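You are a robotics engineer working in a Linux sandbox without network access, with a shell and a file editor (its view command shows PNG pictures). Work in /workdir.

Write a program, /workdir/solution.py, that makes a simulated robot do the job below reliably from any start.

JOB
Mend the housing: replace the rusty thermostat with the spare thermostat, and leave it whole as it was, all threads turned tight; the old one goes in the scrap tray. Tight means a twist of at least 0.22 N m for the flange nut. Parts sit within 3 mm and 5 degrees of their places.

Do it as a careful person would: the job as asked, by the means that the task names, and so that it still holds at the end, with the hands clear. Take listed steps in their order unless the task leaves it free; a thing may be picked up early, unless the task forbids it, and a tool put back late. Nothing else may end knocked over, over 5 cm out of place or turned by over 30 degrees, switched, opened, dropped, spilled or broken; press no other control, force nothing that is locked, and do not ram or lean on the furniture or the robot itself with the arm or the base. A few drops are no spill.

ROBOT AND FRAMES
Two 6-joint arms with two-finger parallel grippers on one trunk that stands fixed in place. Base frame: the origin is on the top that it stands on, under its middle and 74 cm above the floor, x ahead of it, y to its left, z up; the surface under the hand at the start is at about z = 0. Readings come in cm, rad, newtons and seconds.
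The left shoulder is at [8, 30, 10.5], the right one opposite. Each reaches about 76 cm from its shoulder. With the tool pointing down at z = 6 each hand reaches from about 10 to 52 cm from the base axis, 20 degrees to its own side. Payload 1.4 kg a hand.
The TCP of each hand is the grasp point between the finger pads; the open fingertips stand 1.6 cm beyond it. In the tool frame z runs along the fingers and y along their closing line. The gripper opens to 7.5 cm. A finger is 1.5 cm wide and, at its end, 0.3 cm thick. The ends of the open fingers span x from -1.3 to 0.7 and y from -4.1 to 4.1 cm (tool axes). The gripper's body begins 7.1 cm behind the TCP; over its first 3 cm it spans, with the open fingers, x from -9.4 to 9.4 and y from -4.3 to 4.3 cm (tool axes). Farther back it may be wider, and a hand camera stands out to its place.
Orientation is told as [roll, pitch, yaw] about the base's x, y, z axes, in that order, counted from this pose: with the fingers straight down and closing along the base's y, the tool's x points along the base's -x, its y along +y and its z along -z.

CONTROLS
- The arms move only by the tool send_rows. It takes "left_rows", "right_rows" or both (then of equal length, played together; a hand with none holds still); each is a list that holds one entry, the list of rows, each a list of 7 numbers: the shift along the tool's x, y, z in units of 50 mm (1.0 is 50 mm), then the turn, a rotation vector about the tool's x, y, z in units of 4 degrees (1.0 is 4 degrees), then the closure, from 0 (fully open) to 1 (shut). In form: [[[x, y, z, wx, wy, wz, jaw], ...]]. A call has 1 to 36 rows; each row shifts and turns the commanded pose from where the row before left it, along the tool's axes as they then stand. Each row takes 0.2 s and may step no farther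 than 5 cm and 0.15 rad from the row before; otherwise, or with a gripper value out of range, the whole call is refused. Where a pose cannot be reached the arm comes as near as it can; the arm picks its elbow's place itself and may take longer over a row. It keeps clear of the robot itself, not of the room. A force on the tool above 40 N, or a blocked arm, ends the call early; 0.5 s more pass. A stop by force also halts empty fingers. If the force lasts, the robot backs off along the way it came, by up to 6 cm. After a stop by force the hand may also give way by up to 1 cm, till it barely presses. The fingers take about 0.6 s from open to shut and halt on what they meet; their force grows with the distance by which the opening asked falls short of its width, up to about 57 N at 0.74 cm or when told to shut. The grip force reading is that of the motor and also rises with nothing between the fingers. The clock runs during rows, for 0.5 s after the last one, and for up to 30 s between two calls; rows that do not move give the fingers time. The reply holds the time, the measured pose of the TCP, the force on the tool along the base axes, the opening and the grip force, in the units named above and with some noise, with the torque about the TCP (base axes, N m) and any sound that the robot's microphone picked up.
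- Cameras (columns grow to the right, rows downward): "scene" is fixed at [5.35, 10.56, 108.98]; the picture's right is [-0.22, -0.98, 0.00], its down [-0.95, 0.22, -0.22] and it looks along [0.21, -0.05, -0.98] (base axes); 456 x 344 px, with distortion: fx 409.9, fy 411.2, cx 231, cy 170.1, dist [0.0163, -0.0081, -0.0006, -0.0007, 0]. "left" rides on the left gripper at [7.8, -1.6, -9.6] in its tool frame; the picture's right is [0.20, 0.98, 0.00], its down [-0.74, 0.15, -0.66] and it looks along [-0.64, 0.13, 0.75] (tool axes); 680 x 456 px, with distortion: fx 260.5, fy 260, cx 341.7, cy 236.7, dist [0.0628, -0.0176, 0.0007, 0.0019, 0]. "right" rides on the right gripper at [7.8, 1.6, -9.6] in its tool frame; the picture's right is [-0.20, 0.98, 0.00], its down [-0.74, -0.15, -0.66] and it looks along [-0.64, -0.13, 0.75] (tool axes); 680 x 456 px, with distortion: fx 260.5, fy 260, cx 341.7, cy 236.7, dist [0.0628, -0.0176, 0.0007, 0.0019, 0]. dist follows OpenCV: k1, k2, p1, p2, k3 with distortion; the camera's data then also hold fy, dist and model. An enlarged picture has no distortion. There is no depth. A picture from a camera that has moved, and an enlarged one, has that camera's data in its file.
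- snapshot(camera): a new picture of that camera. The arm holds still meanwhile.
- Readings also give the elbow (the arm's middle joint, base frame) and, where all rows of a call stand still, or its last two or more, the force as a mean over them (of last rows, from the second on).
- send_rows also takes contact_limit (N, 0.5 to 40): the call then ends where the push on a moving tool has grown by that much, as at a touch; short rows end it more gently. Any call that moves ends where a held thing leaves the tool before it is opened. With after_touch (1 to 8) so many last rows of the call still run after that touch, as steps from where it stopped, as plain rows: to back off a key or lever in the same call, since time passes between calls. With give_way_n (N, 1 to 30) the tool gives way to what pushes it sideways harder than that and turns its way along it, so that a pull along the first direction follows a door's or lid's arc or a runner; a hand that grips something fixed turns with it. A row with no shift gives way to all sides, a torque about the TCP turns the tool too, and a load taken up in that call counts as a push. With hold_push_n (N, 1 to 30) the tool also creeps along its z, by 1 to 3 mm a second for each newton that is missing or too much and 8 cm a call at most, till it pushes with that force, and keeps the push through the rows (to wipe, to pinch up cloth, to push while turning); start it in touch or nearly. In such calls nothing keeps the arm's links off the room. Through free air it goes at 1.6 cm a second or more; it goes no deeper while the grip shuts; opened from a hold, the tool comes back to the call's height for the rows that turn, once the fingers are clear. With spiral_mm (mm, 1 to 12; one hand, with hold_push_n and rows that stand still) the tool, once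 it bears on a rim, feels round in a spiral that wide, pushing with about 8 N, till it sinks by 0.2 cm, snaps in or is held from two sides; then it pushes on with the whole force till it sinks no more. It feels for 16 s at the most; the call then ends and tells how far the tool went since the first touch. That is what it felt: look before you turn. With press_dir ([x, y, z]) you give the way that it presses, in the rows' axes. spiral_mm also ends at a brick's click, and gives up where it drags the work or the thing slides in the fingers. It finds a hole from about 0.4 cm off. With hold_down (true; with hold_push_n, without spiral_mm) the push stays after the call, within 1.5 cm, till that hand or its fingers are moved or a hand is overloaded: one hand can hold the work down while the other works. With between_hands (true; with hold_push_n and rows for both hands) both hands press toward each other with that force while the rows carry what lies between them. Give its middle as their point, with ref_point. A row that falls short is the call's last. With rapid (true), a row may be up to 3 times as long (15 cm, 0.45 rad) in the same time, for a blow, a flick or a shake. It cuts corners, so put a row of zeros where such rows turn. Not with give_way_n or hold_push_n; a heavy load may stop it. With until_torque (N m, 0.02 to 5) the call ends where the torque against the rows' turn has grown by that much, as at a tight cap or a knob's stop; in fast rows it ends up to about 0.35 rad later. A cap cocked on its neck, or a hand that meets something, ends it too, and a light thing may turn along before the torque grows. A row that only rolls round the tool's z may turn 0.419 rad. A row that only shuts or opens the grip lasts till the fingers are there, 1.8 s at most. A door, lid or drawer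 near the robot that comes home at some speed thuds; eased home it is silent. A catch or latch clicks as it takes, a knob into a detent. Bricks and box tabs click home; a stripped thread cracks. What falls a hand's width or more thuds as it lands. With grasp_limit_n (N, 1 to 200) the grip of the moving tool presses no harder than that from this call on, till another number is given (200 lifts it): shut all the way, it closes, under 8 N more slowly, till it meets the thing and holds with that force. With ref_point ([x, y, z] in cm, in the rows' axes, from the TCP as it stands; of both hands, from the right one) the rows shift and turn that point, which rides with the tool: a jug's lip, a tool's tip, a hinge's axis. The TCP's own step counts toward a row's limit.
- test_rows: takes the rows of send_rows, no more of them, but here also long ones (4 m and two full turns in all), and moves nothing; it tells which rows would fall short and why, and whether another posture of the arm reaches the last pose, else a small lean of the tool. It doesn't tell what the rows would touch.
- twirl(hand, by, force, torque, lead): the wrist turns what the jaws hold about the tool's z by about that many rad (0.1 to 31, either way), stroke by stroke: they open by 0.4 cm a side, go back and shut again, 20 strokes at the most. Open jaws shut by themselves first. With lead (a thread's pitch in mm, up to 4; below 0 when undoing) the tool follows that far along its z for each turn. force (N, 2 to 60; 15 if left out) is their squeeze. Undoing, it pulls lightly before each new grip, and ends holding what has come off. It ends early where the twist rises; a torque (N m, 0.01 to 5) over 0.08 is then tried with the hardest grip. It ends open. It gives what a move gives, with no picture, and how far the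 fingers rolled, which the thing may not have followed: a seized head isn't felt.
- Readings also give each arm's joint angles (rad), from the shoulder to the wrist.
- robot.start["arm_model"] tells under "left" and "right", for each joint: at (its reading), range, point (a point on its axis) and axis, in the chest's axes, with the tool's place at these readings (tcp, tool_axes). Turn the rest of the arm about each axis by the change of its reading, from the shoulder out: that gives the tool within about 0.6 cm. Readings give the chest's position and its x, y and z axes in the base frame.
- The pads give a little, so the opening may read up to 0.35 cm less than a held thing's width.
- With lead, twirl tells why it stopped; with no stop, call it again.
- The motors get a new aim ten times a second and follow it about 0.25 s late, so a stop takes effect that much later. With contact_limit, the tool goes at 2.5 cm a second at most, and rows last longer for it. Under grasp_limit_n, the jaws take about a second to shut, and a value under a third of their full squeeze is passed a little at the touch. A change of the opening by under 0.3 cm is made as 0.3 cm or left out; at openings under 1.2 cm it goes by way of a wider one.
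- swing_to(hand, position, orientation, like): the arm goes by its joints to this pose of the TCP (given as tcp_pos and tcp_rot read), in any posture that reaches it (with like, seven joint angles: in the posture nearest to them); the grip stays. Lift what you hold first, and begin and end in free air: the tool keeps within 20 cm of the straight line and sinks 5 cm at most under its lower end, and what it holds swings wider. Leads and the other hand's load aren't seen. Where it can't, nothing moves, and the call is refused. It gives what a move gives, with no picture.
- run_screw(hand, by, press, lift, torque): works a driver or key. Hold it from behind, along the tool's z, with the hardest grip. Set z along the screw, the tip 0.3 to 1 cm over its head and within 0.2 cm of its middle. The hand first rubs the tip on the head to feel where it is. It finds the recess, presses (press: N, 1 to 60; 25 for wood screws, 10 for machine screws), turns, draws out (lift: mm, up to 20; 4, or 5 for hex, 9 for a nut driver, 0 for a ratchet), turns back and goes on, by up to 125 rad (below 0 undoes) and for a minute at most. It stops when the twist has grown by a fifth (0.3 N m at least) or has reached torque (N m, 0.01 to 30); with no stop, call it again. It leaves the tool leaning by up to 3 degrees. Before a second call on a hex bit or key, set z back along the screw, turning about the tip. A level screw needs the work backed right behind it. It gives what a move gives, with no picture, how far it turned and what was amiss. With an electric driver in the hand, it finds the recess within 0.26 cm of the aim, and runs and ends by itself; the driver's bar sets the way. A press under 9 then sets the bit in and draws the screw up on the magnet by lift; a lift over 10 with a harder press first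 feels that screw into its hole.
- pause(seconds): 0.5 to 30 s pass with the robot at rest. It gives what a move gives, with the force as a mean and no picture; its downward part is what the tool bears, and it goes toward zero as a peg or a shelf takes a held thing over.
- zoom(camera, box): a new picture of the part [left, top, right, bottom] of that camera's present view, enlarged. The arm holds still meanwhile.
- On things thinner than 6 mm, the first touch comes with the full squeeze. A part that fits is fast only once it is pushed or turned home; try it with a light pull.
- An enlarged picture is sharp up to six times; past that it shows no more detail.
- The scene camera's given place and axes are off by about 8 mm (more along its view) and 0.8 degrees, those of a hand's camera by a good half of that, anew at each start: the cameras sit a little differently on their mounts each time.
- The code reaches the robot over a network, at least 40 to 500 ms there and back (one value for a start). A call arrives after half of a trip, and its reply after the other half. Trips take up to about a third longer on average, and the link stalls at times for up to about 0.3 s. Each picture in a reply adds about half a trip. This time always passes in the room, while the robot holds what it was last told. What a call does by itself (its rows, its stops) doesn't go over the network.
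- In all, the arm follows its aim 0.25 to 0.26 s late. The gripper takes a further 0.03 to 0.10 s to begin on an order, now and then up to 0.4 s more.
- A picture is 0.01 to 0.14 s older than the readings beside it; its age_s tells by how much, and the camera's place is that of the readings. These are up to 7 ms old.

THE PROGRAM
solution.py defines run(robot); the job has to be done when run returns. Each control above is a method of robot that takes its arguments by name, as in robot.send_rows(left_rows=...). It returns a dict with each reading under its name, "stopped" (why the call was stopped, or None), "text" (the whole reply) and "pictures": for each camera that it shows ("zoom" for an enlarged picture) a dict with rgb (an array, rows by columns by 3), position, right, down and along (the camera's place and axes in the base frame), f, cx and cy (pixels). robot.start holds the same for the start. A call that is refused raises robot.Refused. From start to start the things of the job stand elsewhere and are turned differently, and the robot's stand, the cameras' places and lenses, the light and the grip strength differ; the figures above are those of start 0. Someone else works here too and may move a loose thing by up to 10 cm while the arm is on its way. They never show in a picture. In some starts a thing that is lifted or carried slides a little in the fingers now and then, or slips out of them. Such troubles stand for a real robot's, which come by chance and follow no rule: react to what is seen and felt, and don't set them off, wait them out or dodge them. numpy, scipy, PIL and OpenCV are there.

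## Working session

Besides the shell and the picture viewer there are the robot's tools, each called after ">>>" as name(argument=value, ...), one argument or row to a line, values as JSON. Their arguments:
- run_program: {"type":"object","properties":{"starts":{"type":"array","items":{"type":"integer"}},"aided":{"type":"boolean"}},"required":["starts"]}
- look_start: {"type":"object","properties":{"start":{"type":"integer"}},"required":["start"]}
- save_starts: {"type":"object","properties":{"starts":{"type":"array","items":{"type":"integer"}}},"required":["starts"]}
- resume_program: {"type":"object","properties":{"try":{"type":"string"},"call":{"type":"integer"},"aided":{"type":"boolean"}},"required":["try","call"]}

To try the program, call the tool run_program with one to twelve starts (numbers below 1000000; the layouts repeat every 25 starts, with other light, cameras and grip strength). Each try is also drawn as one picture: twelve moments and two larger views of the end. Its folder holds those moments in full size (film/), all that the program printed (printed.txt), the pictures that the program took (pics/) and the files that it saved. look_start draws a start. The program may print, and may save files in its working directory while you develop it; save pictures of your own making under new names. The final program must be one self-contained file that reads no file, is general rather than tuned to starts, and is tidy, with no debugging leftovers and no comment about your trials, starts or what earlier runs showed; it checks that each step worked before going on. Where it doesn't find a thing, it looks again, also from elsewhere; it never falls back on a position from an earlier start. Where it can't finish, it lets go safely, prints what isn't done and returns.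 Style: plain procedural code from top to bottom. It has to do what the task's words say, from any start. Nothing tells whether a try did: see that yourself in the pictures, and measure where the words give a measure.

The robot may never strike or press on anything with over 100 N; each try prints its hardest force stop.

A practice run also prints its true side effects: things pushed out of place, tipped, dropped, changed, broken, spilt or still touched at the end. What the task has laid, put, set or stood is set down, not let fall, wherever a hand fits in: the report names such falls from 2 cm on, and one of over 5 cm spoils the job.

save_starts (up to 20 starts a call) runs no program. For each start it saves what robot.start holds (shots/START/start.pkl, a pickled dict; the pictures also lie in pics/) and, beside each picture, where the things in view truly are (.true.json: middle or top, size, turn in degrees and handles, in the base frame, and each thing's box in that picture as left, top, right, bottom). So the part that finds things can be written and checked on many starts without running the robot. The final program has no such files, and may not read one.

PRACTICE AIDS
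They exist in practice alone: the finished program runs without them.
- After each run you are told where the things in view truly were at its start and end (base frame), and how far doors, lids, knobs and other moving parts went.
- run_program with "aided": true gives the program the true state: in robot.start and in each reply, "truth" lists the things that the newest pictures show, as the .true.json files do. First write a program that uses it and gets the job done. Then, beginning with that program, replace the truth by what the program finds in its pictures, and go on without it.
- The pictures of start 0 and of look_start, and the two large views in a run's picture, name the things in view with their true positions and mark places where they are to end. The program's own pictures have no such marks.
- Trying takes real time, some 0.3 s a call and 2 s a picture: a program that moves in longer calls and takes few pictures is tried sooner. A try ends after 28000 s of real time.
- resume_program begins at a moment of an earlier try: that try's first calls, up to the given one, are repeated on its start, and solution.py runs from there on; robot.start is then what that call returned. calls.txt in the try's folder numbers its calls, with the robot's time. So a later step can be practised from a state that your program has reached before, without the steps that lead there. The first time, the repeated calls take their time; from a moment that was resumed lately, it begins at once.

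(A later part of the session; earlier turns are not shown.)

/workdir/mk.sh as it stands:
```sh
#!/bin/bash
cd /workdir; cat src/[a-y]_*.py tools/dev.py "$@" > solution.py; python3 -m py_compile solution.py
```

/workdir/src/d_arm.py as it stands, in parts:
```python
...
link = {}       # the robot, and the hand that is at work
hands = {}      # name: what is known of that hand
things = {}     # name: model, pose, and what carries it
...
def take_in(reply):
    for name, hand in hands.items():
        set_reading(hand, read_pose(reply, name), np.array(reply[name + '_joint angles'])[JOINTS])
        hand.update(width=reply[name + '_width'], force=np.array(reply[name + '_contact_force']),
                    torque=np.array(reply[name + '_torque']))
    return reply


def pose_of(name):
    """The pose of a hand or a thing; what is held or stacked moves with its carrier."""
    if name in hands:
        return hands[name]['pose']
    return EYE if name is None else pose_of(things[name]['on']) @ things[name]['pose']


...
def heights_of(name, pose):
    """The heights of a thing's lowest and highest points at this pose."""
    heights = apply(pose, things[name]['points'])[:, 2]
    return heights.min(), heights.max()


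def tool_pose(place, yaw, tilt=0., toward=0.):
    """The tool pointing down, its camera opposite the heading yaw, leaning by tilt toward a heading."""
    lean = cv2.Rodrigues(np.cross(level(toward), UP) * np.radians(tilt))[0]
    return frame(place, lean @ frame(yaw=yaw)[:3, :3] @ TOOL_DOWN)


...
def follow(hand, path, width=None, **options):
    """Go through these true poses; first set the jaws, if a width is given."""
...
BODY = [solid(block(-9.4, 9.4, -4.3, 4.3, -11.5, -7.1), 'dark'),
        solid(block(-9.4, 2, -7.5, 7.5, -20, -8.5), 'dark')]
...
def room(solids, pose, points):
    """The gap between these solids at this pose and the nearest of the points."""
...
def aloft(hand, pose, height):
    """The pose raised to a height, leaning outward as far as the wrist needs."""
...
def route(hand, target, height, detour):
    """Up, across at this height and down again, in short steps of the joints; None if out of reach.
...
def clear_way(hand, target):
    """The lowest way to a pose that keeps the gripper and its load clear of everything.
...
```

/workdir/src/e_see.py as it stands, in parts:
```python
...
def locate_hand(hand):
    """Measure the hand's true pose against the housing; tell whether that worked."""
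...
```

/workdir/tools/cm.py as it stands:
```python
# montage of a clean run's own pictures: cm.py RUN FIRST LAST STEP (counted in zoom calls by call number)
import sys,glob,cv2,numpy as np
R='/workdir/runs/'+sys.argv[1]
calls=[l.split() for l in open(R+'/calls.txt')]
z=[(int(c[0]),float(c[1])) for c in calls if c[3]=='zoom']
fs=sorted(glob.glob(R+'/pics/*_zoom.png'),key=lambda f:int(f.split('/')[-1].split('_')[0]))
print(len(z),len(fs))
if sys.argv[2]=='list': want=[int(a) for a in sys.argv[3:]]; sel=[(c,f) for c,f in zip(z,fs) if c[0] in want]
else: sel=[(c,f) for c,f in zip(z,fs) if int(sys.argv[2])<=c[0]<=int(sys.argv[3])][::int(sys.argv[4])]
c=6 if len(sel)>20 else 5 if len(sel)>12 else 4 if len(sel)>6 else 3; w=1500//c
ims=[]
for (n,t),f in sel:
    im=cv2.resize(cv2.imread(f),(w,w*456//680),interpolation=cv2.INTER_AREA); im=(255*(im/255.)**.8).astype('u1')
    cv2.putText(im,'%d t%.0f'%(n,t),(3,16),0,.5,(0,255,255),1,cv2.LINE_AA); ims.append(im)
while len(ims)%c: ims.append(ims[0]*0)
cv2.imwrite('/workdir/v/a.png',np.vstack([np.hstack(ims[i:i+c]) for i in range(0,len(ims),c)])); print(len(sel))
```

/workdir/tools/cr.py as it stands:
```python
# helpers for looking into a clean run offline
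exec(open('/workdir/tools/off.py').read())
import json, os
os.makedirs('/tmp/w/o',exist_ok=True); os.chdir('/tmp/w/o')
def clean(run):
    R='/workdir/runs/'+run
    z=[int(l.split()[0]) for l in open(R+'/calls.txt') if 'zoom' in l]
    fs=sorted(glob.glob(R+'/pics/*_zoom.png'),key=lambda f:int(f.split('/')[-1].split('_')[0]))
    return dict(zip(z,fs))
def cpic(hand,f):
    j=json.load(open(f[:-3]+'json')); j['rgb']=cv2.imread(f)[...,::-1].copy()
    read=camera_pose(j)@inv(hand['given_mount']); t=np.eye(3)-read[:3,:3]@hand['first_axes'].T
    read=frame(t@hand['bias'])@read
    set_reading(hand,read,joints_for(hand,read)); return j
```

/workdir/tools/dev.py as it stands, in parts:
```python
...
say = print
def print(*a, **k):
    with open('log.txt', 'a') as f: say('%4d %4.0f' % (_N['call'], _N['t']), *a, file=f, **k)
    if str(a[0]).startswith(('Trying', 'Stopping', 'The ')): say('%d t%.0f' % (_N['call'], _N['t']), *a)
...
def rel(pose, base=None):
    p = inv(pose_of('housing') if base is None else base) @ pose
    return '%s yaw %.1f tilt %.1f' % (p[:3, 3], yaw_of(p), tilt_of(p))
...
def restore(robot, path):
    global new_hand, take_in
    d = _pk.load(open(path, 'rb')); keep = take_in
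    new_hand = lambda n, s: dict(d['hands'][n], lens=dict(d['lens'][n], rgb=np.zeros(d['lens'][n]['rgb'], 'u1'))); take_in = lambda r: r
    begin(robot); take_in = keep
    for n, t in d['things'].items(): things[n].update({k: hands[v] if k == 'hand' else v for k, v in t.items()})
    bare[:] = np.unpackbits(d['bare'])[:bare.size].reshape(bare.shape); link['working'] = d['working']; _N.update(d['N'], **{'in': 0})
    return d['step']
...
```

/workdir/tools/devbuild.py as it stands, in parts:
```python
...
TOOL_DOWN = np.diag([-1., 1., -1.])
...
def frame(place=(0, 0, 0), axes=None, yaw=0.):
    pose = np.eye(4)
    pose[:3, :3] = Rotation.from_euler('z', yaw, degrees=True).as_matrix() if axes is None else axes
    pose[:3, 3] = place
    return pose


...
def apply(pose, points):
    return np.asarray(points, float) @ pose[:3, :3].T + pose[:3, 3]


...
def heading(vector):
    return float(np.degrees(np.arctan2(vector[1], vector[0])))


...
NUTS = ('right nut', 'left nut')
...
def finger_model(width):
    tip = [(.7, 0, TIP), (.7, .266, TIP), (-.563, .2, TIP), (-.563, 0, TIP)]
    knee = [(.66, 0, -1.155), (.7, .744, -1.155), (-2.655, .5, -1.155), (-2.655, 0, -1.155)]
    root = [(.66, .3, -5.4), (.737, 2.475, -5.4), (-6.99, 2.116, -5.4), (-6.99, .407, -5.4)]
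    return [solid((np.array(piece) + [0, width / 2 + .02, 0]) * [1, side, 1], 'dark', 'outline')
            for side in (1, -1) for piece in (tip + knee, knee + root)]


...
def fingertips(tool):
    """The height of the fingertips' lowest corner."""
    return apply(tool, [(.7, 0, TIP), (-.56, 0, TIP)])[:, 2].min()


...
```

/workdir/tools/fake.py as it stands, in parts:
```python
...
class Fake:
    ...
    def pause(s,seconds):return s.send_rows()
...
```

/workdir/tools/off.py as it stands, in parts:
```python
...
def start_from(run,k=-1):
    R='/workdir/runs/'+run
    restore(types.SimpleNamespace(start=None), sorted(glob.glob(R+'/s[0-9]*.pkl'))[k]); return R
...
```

View /workdir/runs/041_start166/film.png

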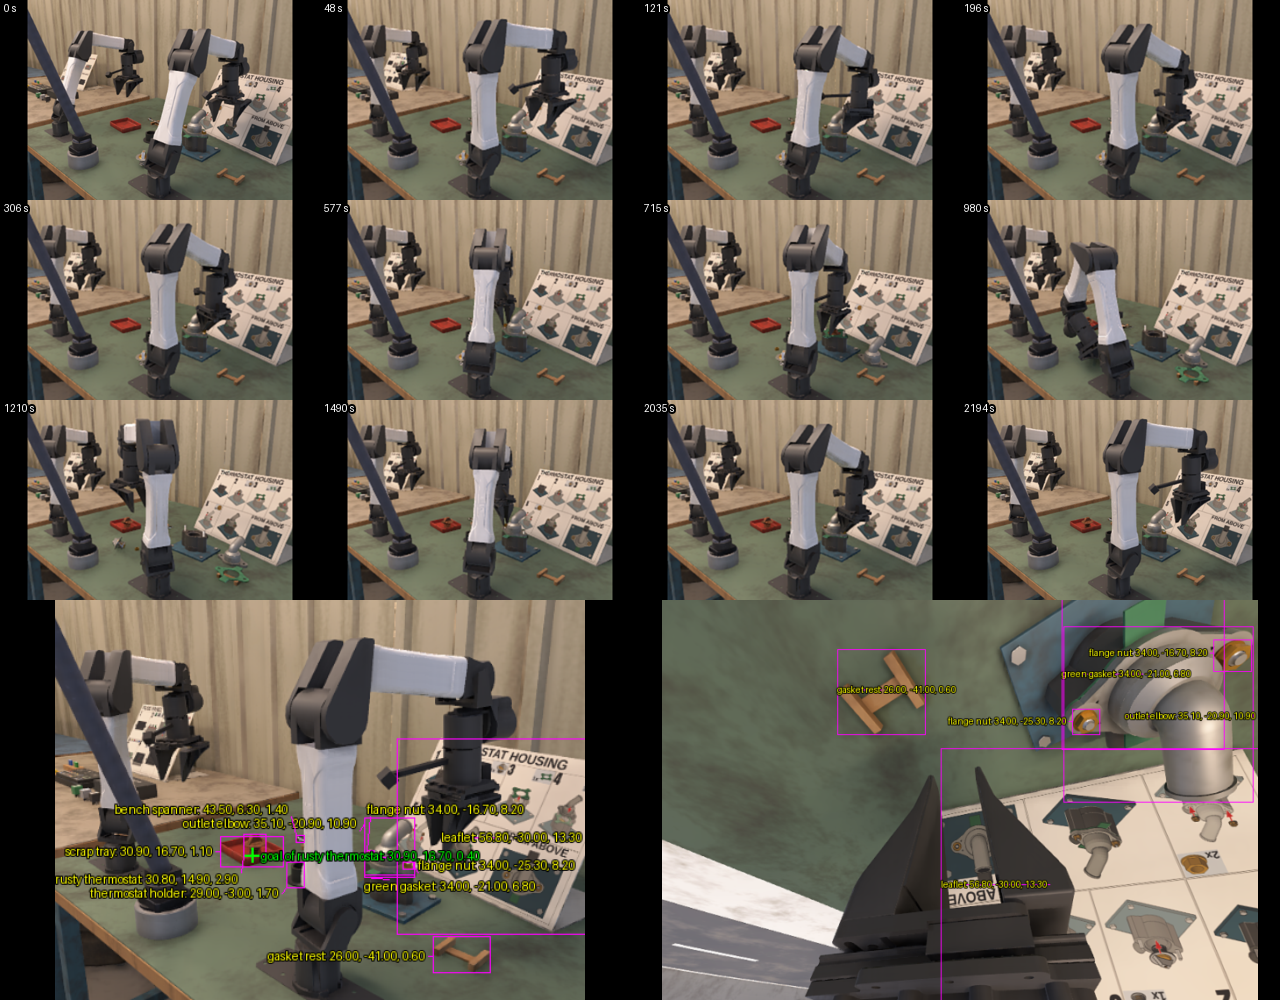

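```bash
cd /workdir && sed -n '490,503p' runs/041_start166/calls.txt | tr '\n' ';'; python3 tools/cm.py 041_start166 list 212 213 376 377 378 381 387 480 481 492 498 499 500 503 504 505
```

```text
490 781.1 s send_rows;491 782.4 s send_rows;492 782.5 s zoom;493 783.8 s send_rows;494 793.2 s send_rows;495 794.1 s send_rows;496 794.9 s swing_to;497 795.8 s swing_to;498 795.9 s zoom;499 796.4 s zoom;500 796.9 s zoom;501 798.8 s send_rows;502 800.7 s send_rows;503 801.5 s swing_to;286 286
14
```

View /workdir/v/a.png

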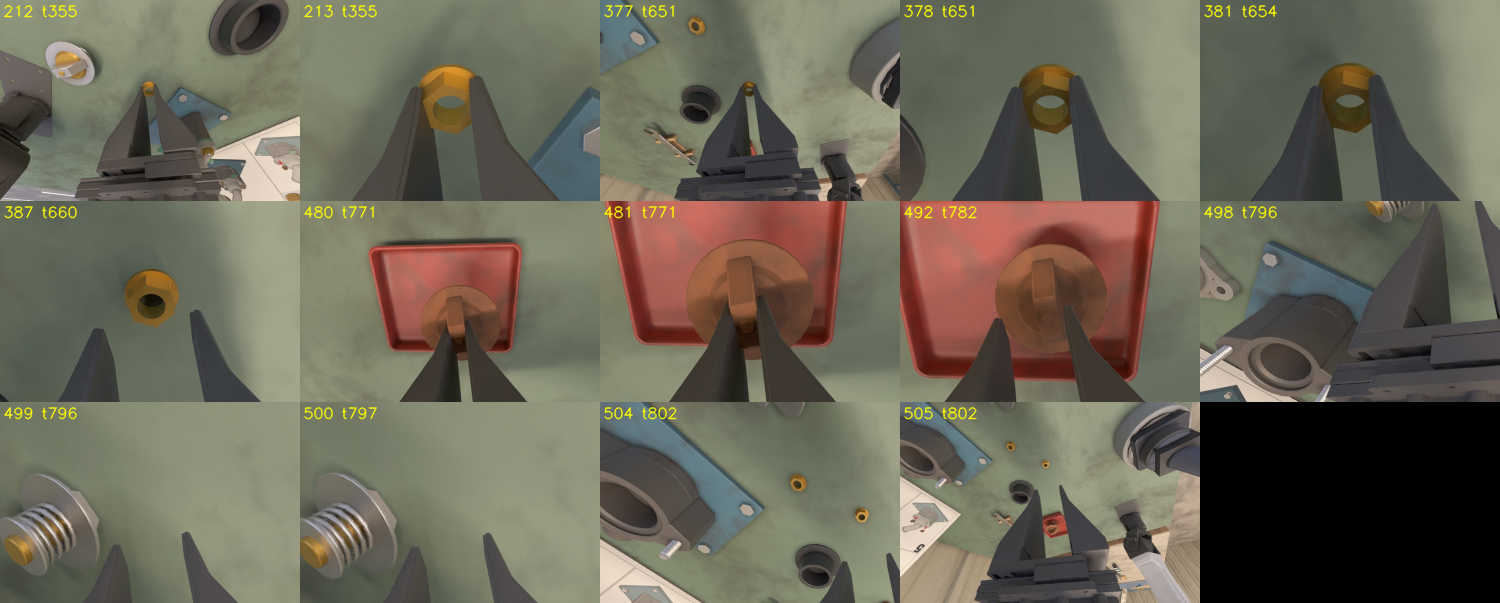

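```bash
cd /workdir && cat > /tmp/w/m5.py <<'E'
exec(open('/workdir/tools/cr.py').read())
start_from('043_start166'); Z=clean('041_start166'); hand=hands['right']; hand['width']=2.4
for n in ('elbow','gasket','old thermostat',*NUTS): things[n].update(lost=True,on=None)
cur=[None]; look=lambda h,c,r: cpic(h,Z[cur[0]])
for c in (430,461,471,498):
    cur[0]=c; cpic(hand,Z[c]); hand['travel']=2; b=hand['pose']; locate_hand(hand); say(c,'tips before %.2f after %.2f'%(fingertips(b),fingertips(hand['pose'])),rel(hand['pose']@frame(axes=TOOL_DOWN)), np.degrees(hand['q']).round())
say('spare',rel(pose_of('spare thermostat')), heights_of('spare thermostat',pose_of('spare thermostat')))
end=hand['pose']
cpic(hand,Z[492]); say('492',rel(hand['pose']@frame(axes=TOOL_DOWN)), np.degrees(hand['q']).round())
for p in clear_way(hand,end): say(p[:3,3],'%.1f'%fingertips(p),'room %.1f'%room(BODY+finger_model(2.4),p,apply(pose_of('spare thermostat'),things['spare thermostat']['points'])), round(heading(-p[:3,0])))
E
python3 /tmp/w/m5.py | cut -c1-150; grep -n "spare" runs/043_start166/log.txt
```

```text
  loc right True f30 m0.79 [-0.03  0.    0.  ] [-0.2  0.1  0. ] bias [-0.04  0.02  0.  ]
430 tips before 8.85 after 8.85 [-4.76 -0.19 10.49] yaw 0.3 tilt 4.2 [ 15.   5. 105.  72.  88.  18.]
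  loc right True f31 m0.78 [ 0.07 -0.05 -0.03] [ 0.2 -0.  -0.1] bias [-0.04  0.02  0.  ]
461 tips before 9.42 after 9.39 [ 0.17  0.18 11.06] yaw 89.8 tilt 9.8 [ 27.  17.  91.  82.  98. -59.]
  loc right True f32 m0.80 [-0.09  0.15  0.01] [-0.   0.   0.3] bias [-0.04  0.02  0.  ]
471 tips before 7.07 after 7.09 [-0.02  0.32  8.76] yaw 89.6 tilt 10.5 [ 28.  18.  96.  77.  99. -58.]
  loc right True f33 m0.85 [ 0.14  0.01 -0.01] [ 0.2 -0.2 -0.2] bias [-0.04  0.02  0.  ]
498 tips before 6.01 after 6.00 [-18.83   6.78   7.69] yaw 41.6 tilt 22.6 [ 47.  13. 110.  85.  84.   8.]
spare [-20.82   5.23  -0.15] yaw 40.6 tilt 0.2 (np.float64(-0.15268108494874225), np.float64(4.822782421577418))
492 [-3.34 36.37  8.53] yaw -179.0 tilt 12.8 [  66.   48.   50.   80.   99. -113.]
[30.68 10.3   8.33] 6.7 room 6.0 171
[30.56  8.48  8.13] 6.5 room 6.0 165
[30.33  6.66  7.95] 6.3 room 6.0 158
[29.98  4.85  7.79] 6.1 room 6.0 151
[29.52  3.05  7.64] 6.0 room 6.0 144
[28.94  1.28  7.51] 5.9 room 6.0 137
[28.27 -0.45  7.4 ] 5.8 room 6.0 130
[27.5  -2.14  7.32] 5.7 room 6.0 123
[26.64 -3.78  7.26] 5.6 room 6.0 116
[25.69 -5.35  7.22] 5.6 room 6.0 109
[24.67 -6.86  7.2 ] 5.6 room 6.0 102
[23.59 -8.29  7.21] 5.6 room 6.0 96
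[22.45 -9.64  7.23] 5.6 room 6.0 89
[ 21.26 -10.91   7.27] 5.6 room 6.0 82
[ 20.04 -12.1    7.32] 5.7 room 6.0 75
[ 18.79 -13.2    7.39] 5.7 room 3.9 68
[ 17.52 -14.22   7.45] 5.8 room 3.3 61
[ 16.24 -15.15   7.52] 5.8 room 2.5 53
[ 14.96 -16.01   7.59] 5.9 room 2.1 46
[ 13.71 -16.67   7.69] 6.0 room 1.7 39
15:  38   39 spot spare thermostat f16-21 (array([ 11.65, -18.11,  -0.15]), 38, 'tilt', 0)
```

```bash
cd /workdir && cat > solution.py <<'E'
def run(robot):
    r = robot.pause(seconds=.5)
    print(r['right_tcp_pos'], r['right_tcp_rot'])
    for cam in ('scene', 'right'):
        for t in robot.snapshot(camera=cam).get('truth', []):
            if 'spare' in str(t): print(cam, t)
E
```

```text
(no output)
```

>>> resume_program(
  try="041_start166",
  call=493,
  aided=true,
)

```text
start 166: the program ran to its end; ended at 785 s after 3 calls; force stops 0; side effects: none; picture: runs/044_start166/film.png
truly, at the start (base frame, cm): spare thermostat middle [13.2, -15.8, 2.5], turned -141.0 degrees; green gasket middle [34.0, -21.0, 6.8], turned -90.0 degrees; outlet elbow middle [35.1, -21.0, 10.9], turned -90.0 degrees; flange nut middle [34.0, -16.7, 8.2], turned -90.0 degrees; flange nut middle [34.0, -25.3, 8.2], turned -90.0 degrees; scrap top [30.9, 16.7, 0.4], turned -99.0 degrees; leaflet middle [56.8, -30.0, 13.3], turned -103.0 degrees; scrap tray middle [30.9, 16.7, 1.1], turned -99.0 degrees; gasket rest middle [26.0, -41.0, 0.6], turned -90.0 degrees; spanner rest middle [43.5, 6.3, 0.6], turned -96.0 degrees; bench spanner middle [43.5, 6.3, 1.4], turned -96.0 degrees; thermostat holder middle [29.0, -3.0, 1.7], turned -90.0 degrees
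truly, at the end (base frame, cm): spare thermostat middle [13.2, -15.8, 2.5], turned -141.0 degrees; green gasket middle [26.3, -41.0, 1.4], turned -90.0 degrees; outlet elbow middle [36.8, -36.2, 4.0], turned -92.0 degrees; flange nut middle [19.0, -5.6, 0.4], turned -70.0 degrees; rusty thermostat middle [30.8, 14.9, 2.9], turned 2.0 degrees; scrap top [30.9, 16.7, 0.4], turned -99.0 degrees; scrap tray middle [30.9, 16.7, 1.1], turned -99.0 degrees; bench spanner middle [43.5, 6.3, 1.4], turned -96.0 degrees; spanner rest middle [43.5, 6.3, 0.6], turned -96.0 degrees; thermostat holder middle [29.0, -3.0, 1.7], turned -90.0 degrees
[31.98, 12.61, 7.81] [0.019, 0.168, 3.126]
scene {'name': 'spare thermostat', 'centre': [13.2, -15.8, 2.5], 'size': [5.4, 5.4, 5.0], 'yaw': -141.0, 'tilt': 0, 'foot_top_z': [0.0, 5.0]}
right {'name': 'spare thermostat', 'centre': [13.2, -15.8, 2.5], 'size': [5.4, 5.4, 5.0], 'yaw': -141.0, 'tilt': 0, 'foot_top_z': [0.0, 5.0]}
```

>>> resume_program(
  try="041_start166",
  call=494,
  aided=true,
)

```text
start 166: the program ran to its end; ended at 795 s after 3 calls; force stops 0; side effects: none; picture: runs/045_start166/film.png
truly, at the start (base frame, cm): spare thermostat middle [13.2, -15.8, 2.5], turned -141.0 degrees; green gasket middle [34.0, -21.0, 6.8], turned -90.0 degrees; outlet elbow middle [35.1, -21.0, 10.9], turned -90.0 degrees; flange nut middle [34.0, -16.7, 8.2], turned -90.0 degrees; flange nut middle [34.0, -25.3, 8.2], turned -90.0 degrees; scrap top [30.9, 16.7, 0.4], turned -99.0 degrees; leaflet middle [56.8, -30.0, 13.3], turned -103.0 degrees; scrap tray middle [30.9, 16.7, 1.1], turned -99.0 degrees; gasket rest middle [26.0, -41.0, 0.6], turned -90.0 degrees; spanner rest middle [43.5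, 6.3, 0.6], turned -96.0 degrees; bench spanner middle [43.5, 6.3, 1.4], turned -96.0 degrees; thermostat holder middle [29.0, -3.0, 1.7], turned -90.0 degrees
truly, at the end (base frame, cm): spare thermostat middle [16.9, -19.4, 2.1], turned -117.0 degrees; green gasket middle [26.3, -41.0, 1.4], turned -90.0 degrees; outlet elbow middle [36.8, -36.2, 4.0], turned -92.0 degrees; flange nut middle [19.0, -5.6, 0.4], turned -70.0 degrees; rusty thermostat middle [30.8, 14.9, 2.9], turned 2.0 degrees; scrap top [30.9, 16.7, 0.4], turned -99.0 degrees; thermostat holder middle [29.0, -3.0, 1.7], turned -90.0 degrees; scrap tray middle [30.9, 16.7, 1.1], turned -99.0 degrees; gasket rest middle [26.0, -41.0, 0.6], turned -90.0 degrees; bench spanner middle [43.5, 6.3, 1.4], turned -96.0 degrees; leaflet middle [56.8, -30.0, 13.3], turned -103.0 degrees
[16.76, -14.73, 10.23] [0.017, 0.396, 0.665]
right {'name': 'spare thermostat', 'centre': [16.9, -19.4, 2.1], 'size': [5.4, 5.4, 5.0], 'yaw': -117.0, 'tilt': 139, 'foot_top_z': [-1.6, 5.7]}
```

>>> resume_program(
  try="041_start166",
  call=495,
  aided=true,
)

```text
start 166: the program ran to its end; ended at 796 s after 3 calls; force stops 0; side effects: none; picture: runs/046_start166/film.png
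truly, at the start (base frame, cm): spare thermostat middle [13.2, -15.8, 2.5], turned -141.0 degrees; green gasket middle [34.0, -21.0, 6.8], turned -90.0 degrees; outlet elbow middle [35.1, -21.0, 10.9], turned -90.0 degrees; flange nut middle [34.0, -16.7, 8.2], turned -90.0 degrees; flange nut middle [34.0, -25.3, 8.2], turned -90.0 degrees; scrap top [30.9, 16.7, 0.4], turned -99.0 degrees; leaflet middle [56.8, -30.0, 13.3], turned -103.0 degrees; scrap tray middle [30.9, 16.7, 1.1], turned -99.0 degrees; gasket rest middle [26.0, -41.0, 0.6], turned -90.0 degrees; spanner rest middle [43.5, 6.3, 0.6], turned -96.0 degrees; bench spanner middle [43.5, 6.3, 1.4], turned -96.0 degrees; thermostat holder middle [29.0, -3.0, 1.7], turned -90.0 degrees
truly, at the end (base frame, cm): spare thermostat middle [16.9, -19.4, 2.1], turned -117.0 degrees; green gasket middle [26.3, -41.0, 1.4], turned -90.0 degrees; outlet elbow middle [36.8, -36.2, 4.0], turned -92.0 degrees; flange nut middle [19.0, -5.6, 0.4], turned -70.0 degrees; rusty thermostat middle [30.8, 14.9, 2.9], turned 2.0 degrees; scrap top [30.9, 16.7, 0.4], turned -99.0 degrees; thermostat holder middle [29.0, -3.0, 1.7], turned -90.0 degrees; scrap tray middle [30.9, 16.7, 1.1], turned -99.0 degrees; gasket rest middle [26.0, -41.0, 0.6], turned -90.0 degrees; bench spanner middle [43.5, 6.3, 1.4], turned -96.0 degrees; leaflet middle [56.8, -30.0, 13.3], turned -103.0 degrees
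[15.81, -16.02, 9.0] [0.026, 0.492, 0.665]
right {'name': 'spare thermostat', 'centre': [16.9, -19.4, 2.1], 'size': [5.4, 5.4, 5.0], 'yaw': -117.0, 'tilt': 139, 'foot_top_z': [-1.6, 5.7]}
```

```bash
cd /workdir && cat > x9.py <<'E'

def run(robot):
    restore(robot, sorted(__import__('glob').glob('/workdir/runs/043_start166/s0*.pkl'))[-1])
    hand = hands['right']; r = take_in(robot.pause(seconds=.5)); link['working'] = 'right'
    for h in hands.values(): h['aim'] = h['read']; h['jaw'] = 1 - h['width'] / 7.5
    target = tool_pose((14.5, -16, 14), 39, 26, 39)
    path = route(hand, aloft(hand, target, 0), 16, False)
    for k in range(0, len(path), 5):
        follow(hand, path[k:k + 5])
        t = [t for cam in ('scene', 'right') for t in robot.snapshot(camera=cam).get('truth', []) if 'spare' in t['name']]
        say(hand['pose'][:3, 3], 'tips %.1f' % fingertips(hand['pose']), t[:1] and (t[0]['centre'], t[0]['tilt']))
E
./mk.sh x9.py
```

```text
(no output)
```

>>> resume_program(
  try="041_start166",
  call=493,
  aided=true,
)

```text
start 166: the program ran to its end; ended at 797 s after 19 calls; force stops 0; side effects: none; picture: runs/047_start166/film.png
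truly, at the start (base frame, cm): spare thermostat middle [13.2, -15.8, 2.5], turned -141.0 degrees; green gasket middle [34.0, -21.0, 6.8], turned -90.0 degrees; outlet elbow middle [35.1, -21.0, 10.9], turned -90.0 degrees; flange nut middle [34.0, -16.7, 8.2], turned -90.0 degrees; flange nut middle [34.0, -25.3, 8.2], turned -90.0 degrees; scrap top [30.9, 16.7, 0.4], turned -99.0 degrees; leaflet middle [56.8, -30.0, 13.3], turned -103.0 degrees; scrap tray middle [30.9, 16.7, 1.1], turned -99.0 degrees; gasket rest middle [26.0, -41.0, 0.6], turned -90.0 degrees; spanner rest middle [43.5, 6.3, 0.6], turned -96.0 degrees; bench spanner middle [43.5, 6.3, 1.4], turned -96.0 degrees; thermostat holder middle [29.0, -3.0, 1.7], turned -90.0 degrees
truly, at the end (base frame, cm): spare thermostat middle [13.2, -15.8, 2.5], turned -141.0 degrees; green gasket middle [26.3, -41.0, 1.4], turned -90.0 degrees; outlet elbow middle [36.8, -36.2, 4.0], turned -92.0 degrees; flange nut middle [19.0, -5.6, 0.4], turned -70.0 degrees; flange nut middle [22.4, -12.7, 0.4], turned -80.0 degrees; rusty thermostat middle [30.8, 14.9, 2.9], turned 2.0 degrees; scrap top [30.9, 16.7, 0.4], turned -99.0 degrees; thermostat holder middle [29.0, -3.0, 1.7], turned -90.0 degrees; scrap tray middle [30.9, 16.7, 1.1], turned -99.0 degrees; gasket rest middle [26.0, -41.0, 0.6], turned -90.0 degrees; bench spanner middle [43.5, 6.3, 1.4], turned -96.0 degrees; spanner rest middle [43.5, 6.3, 0.6], turned -96.0 degrees; leaflet middle [56.8, -30.0, 13.3], turned -103.0 degrees
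[30.62 11.96 16.26] tips 14.6 ([13.2, -15.8, 2.5], 0)
[28.83  3.62 19.95] tips 18.4 ([13.2, -15.8, 2.5], 0)
[24.91 -4.84 20.93] tips 19.4 ([13.2, -15.8, 2.5], 0)
[ 19.73 -11.6   19.52] tips 17.8 ([13.2, -15.8, 2.5], 0)
[ 14.56 -16.12  16.22] tips 14.5 ([13.2, -15.8, 2.5], 0)
[ 14.41 -16.05  14.23] tips 12.5 ([13.2, -15.8, 2.5], 0)
```

```bash
cd /workdir && ls && wc -l src/*.py && cat src/*.py | diff - keep/v041.py && echo same
```

```text
__pycache__
keep
mk.sh
mkdev.sh
old
pics
runs
shots
solution.py
src
start0
t1.py
t10.py
t11.py
t12.py
t13.py
t14.py
t15.py
t16.py
t2.py
t3.py
t4.py
t4b.py
t5.py
t6.py
t7.py
t8.py
t9.py
tools
v
x1.py
x2.py
x3.py
x4.py
x5.py
x6.py
x7.py
x8.py
x9.py
xdrop.py
  124 src/a_geo.py
   87 src/b_models.py
  193 src/c_fit.py
  420 src/d_arm.py
  112 src/e_see.py
  228 src/f_spot.py
  466 src/g_carry.py
  220 src/h_nut.py
  127 src/y_main.py
 1977 total
same
```

```bash
cd /workdir && cat src/a_geo.py src/b_models.py
```

```text
"""Replace the thermostat of a bolted housing with two arms and their hand cameras.

Lengths are in cm. Poses are 4 x 4 matrices. Things are found by fitting the edges of
simple solid models to pictures; the housing serves as the landmark from which the
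true pose of each hand is measured.
"""
from itertools import product

import cv2
import numpy as np
from scipy.spatial import ConvexHull
from scipy.spatial.transform import Rotation

inv = np.linalg.inv
norm = np.linalg.norm
EYE = np.eye(4)
UP = np.array([0., 0., 1.])
TOOL_DOWN = np.diag([-1., 1., -1.])


# ---------------------------------------------------------------- poses

def frame(place=(0, 0, 0), axes=None, yaw=0.):
    pose = np.eye(4)
    pose[:3, :3] = Rotation.from_euler('z', yaw, degrees=True).as_matrix() if axes is None else axes
    pose[:3, 3] = place
    return pose


def twist(x):
    return frame(x[:3], Rotation.from_rotvec(x[3:]).as_matrix())


def untwist(pose):
    return np.r_[pose[:3, 3], Rotation.from_matrix(pose[:3, :3]).as_rotvec()]


def apply(pose, points):
    return np.asarray(points, float) @ pose[:3, :3].T + pose[:3, 3]


def spread(x, y, z, rx, ry, rz):
    """Standard deviations of a pose, given in cm and degrees."""
    return np.maximum(np.r_[x, y, z, np.radians([rx, ry, rz])], 1e-4)


def wrap(angle, period=360.):
    return (angle + period / 2) % period - period / 2


def heading(vector):
    return float(np.degrees(np.arctan2(vector[1], vector[0])))


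def level(angle):
    """The level unit vector with this heading."""
    return np.array([np.cos(np.radians(angle)), np.sin(np.radians(angle)), 0.])


def yaw_of(pose):
    return heading(pose[:3, 0])


def tilt_of(pose):
    return float(np.degrees(np.arccos(np.clip(pose[2, 2], -1, 1))))


# ---------------------------------------------------------------- solids

def lathe(profile, x=0., y=0., sides=32, phase=0.):
    a = np.radians(phase) + np.arange(sides) * 2 * np.pi / sides
    return np.vstack([np.c_[x + r * np.cos(a), y + r * np.sin(a), np.full(sides, z)] for r, z in profile])


def prism(polygon, z0, z1):
    return np.array([[x, y, z] for z in (z0, z1) for x, y in polygon], float)


def block(x0, x1, y0, y1, z0, z1):
    return prism([(x0, y0), (x1, y0), (x1, y1), (x0, y1)], z0, z1)


def hoop(x, z, lean, radius):
    """A circle round (x, 0, z) whose axis leans from z toward x."""
    axes = Rotation.from_euler('y', lean, degrees=True).as_matrix()
    return apply(frame((x, 0, z), axes), lathe([(radius, 0)], sides=24))


def solid(points, colour, show='all'):
    """A convex solid. show: 'all' edges, its 'outline' only, or 'none' (it only hides others)."""
    hull = ConvexHull(points)
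    planes = hull.equations
    edges = np.array([[*np.delete(hull.simplices[i], k), i, j]
                      for i, others in enumerate(hull.neighbors) for k, j in enumerate(others)
                      if j > i and planes[i, :3] @ planes[j, :3] < 1 - 1e-6])
    faces = planes[edges[:, 2:]]
    middle = (points.max(0) + points.min(0)) / 2
    return dict(points=points, edges=edges[:, :2], faces=faces, colour=colour, show=show,
                sharp=((faces[:, 0, :3] * faces[:, 1, :3]).sum(1) < .88) & (show == 'all'),
                planes=np.unique(planes.round(6), axis=0), middle=middle,
                radius=norm(points - middle, axis=1).max() + .1)


def circle(radius, z, facing=1):
    """A round edge that hides nothing, such as the rim of a hole, seen from above (1) or below (-1)."""
    index = np.arange(32)
    return dict(points=lathe([(radius, z + .01 * facing)]), edges=np.c_[index, np.roll(index, 1)],
                faces=np.tile([0, 0, facing, -z * facing], (32, 2, 1)), sharp=np.ones(32, bool),
                show='all', planes=None, colour=None)


def entry(body, origin, rays, grow=0.):
    """At which multiple of each ray it enters the solid; infinite where it misses."""
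    depth = np.full(len(rays), np.inf)
    to = body['middle'] - origin
    near = np.flatnonzero(to @ to - (rays @ to) ** 2 / (rays * rays).sum(1) < body['radius'] ** 2)
    if len(near):
        normals = body['planes'][:, :3]
        slope = rays[near] @ normals.T
        slope[np.abs(slope) < 1e-9] = 1e-9
        t = -(normals @ origin + body['planes'][:, 3] - grow) / slope
        first, last = np.where(slope < 0, t, -np.inf).max(1), np.where(slope > 0, t, np.inf).min(1)
        depth[near] = np.where((first < last) & (last > 0), first, np.inf)
    return depth


# ---------------------------------------------------------------- the things of the job

STUD_Y = 4.3            # the two studs, either side of the housing's axis
DECK_Z = 6.6            # top of the housing
STUD_TOP = 8.9
GASKET_THICK = .3
FLANGE_THICK = .9
NUT_SEAT = DECK_Z + GASKET_THICK + FLANGE_THICK
THERMOSTAT_SEAT = 3.47
REST_TOP = 1.2
TRAY_FLOOR = .4
CLUTTER_HEIGHT = 3.8    # the holder and the tools on the bench are lower
NUTS = ('right nut', 'left nut')
TIP = 1.6               # fingertips beyond the TCP


def flange(thick, colour):
    """The lozenge shape that gasket and elbow share."""
    bodies = [solid(lathe([(3.4, 0), (3.4, thick)]), colour)]
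    for side in (1, -1):
        web = [(x * s, y * side) for x, y in ((2.27, 2.43), (1.06, 4.6)) for s in (1, -1)]
        bodies.append(solid(lathe([(1.25, 0), (1.25, thick)], 0, side * STUD_Y, 24), colour))
        bodies.append(solid(prism(web, 0, thick), colour))
    return bodies


def housing_model():
    bodies = [solid(block(-5.98, 5.98, -7.99, 7.99, 0, .76), 'blue'),
              solid(lathe([(3.4, .7), (3.4, DECK_Z)]), 'dark', 'outline'),
              solid(np.vstack([hoop(x, 3.2, 90, 1.3) for x in (3, 7.5)]), 'dark')]
    for x, y, phase in ((4.8, 6.8, 22), (4.8, -6.8, 56), (-4.8, 6.8, 4), (-4.8, -6.8, 38)):
        bodies.append(solid(lathe([(.73, .8), (.73, 1.28)], x, y, 6, phase), 'steel'))
    for side in (1, -1):
        ear = [(x * s, y * side) for x, y in ((2.27, 2.43), (.85, 5.0), (.01, 5.4)) for s in (1, -1)]
        bodies.append(solid(prism(ear, .7, DECK_Z), 'dark', 'none'))
        bodies.append(solid(lathe([(.39, DECK_Z), (.39, 8.65), (.3, STUD_TOP)], 0, side * STUD_Y, 20), 'steel'))
    return bodies


def elbow_model():
    bodies = flange(FLANGE_THICK, 'steel')
    bodies.append(solid(lathe([(2.7, .8), (2.7, 2.6), (2.5, 3.3), (1.7, 4.0)]), 'steel'))
    path = [(0, 3.8, 0), (0, 4.07, 0), (.11, 4.59, 24), (.43, 5.02, 48), (.89, 5.29, 72.5), (5.09, 6.61, 72.5)]
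    for a, b in zip(path, path[1:]):
        bodies.append(solid(np.vstack([hoop(*a, 1.5), hoop(*b, 1.5)]), 'steel', 'outline'))
    bodies.append(solid(np.vstack([hoop(4.71, 6.49, 72.5, 1.66), hoop(*path[-1], 1.66)]), 'steel'))
    return bodies


def thermostat_model(metal, boss):
    """It stands on its foot; the bridge that it is held by runs along x."""
    return [solid(lathe([(1.73, 3), (1.5, 3.29)]), boss, 'none'), circle(1.76, 3), circle(1.51, 3.29),
            solid(np.vstack([block(-2.07, 2.07, -.5, .5, 3.03, 3.04), block(-.91, .91, -.5, .5, 4.86, 4.87)]), metal),
            solid(lathe([(.31, 4.87), (.31, 4.97)], sides=16), boss, 'outline'),
            solid(lathe([(2.7, 2.85), (2.7, 3)]), metal, 'outline'),
            solid(lathe([(1.3, 0), (1.3, 3)]), metal, 'none'),
            solid(lathe([(1.58, .61), (1.58, .76)]), metal, 'outline')]


def surface_points(model):
    """Points about half a centimetre apart on the edges of a model."""
    points = np.vstack([np.linspace(a, b, int(norm(b - a) / .5) + 2) for body in model
                        for a, b in body['points'][body['edges']]])
    return points[np.unique((points / .3).round(), axis=0, return_index=True)[1]]


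def finger_model(width):
    tip = [(.7, 0, TIP), (.7, .266, TIP), (-.563, .2, TIP), (-.563, 0, TIP)]
    knee = [(.66, 0, -1.155), (.7, .744, -1.155), (-2.655, .5, -1.155), (-2.655, 0, -1.155)]
    root = [(.66, .3, -5.4), (.737, 2.475, -5.4), (-6.99, 2.116, -5.4), (-6.99, .407, -5.4)]
    return [solid((np.array(piece) + [0, width / 2 + .02, 0]) * [1, side, 1], 'dark', 'outline')
            for side in (1, -1) for piece in (tip + knee, knee + root)]


HOUSING = housing_model()
ELBOW = elbow_model()
GASKET = flange(GASKET_THICK, 'green') + [circle(2.4, GASKET_THICK)]
GASKET += [solid(block(x, x + 2.3, -1.085, 1.085, 0, GASKET_THICK), 'green') for x in (-5.4, 3.1)]
REST = [solid(block(-2.5, 2.5, y, y + 1, 0, REST_TOP), 'wood') for y in (-3.4, 2.4)]
REST += [solid(block(-.8, .8, -2.4, 2.4, 0, .3), 'wood')]
TRAY = [solid(np.vstack([lathe([(.52, 0), (.6, 2.15)], x, y, 12) for x in (-5.89, 5.89) for y in (-4.4, 4.4)]),
              'red', 'outline')]
NUT = [solid(lathe([(.85, 0), (.85, .15)], sides=24), 'brass'),
       solid(lathe([(.752, .1), (.752, .78)], sides=6), 'brass'), circle(.44, .78), circle(.49, 0, facing=-1)]
PALM = [solid(block(-9.4, 1.2, -7, 7, -9, TIP - 6.9), 'dark', 'none')]
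```

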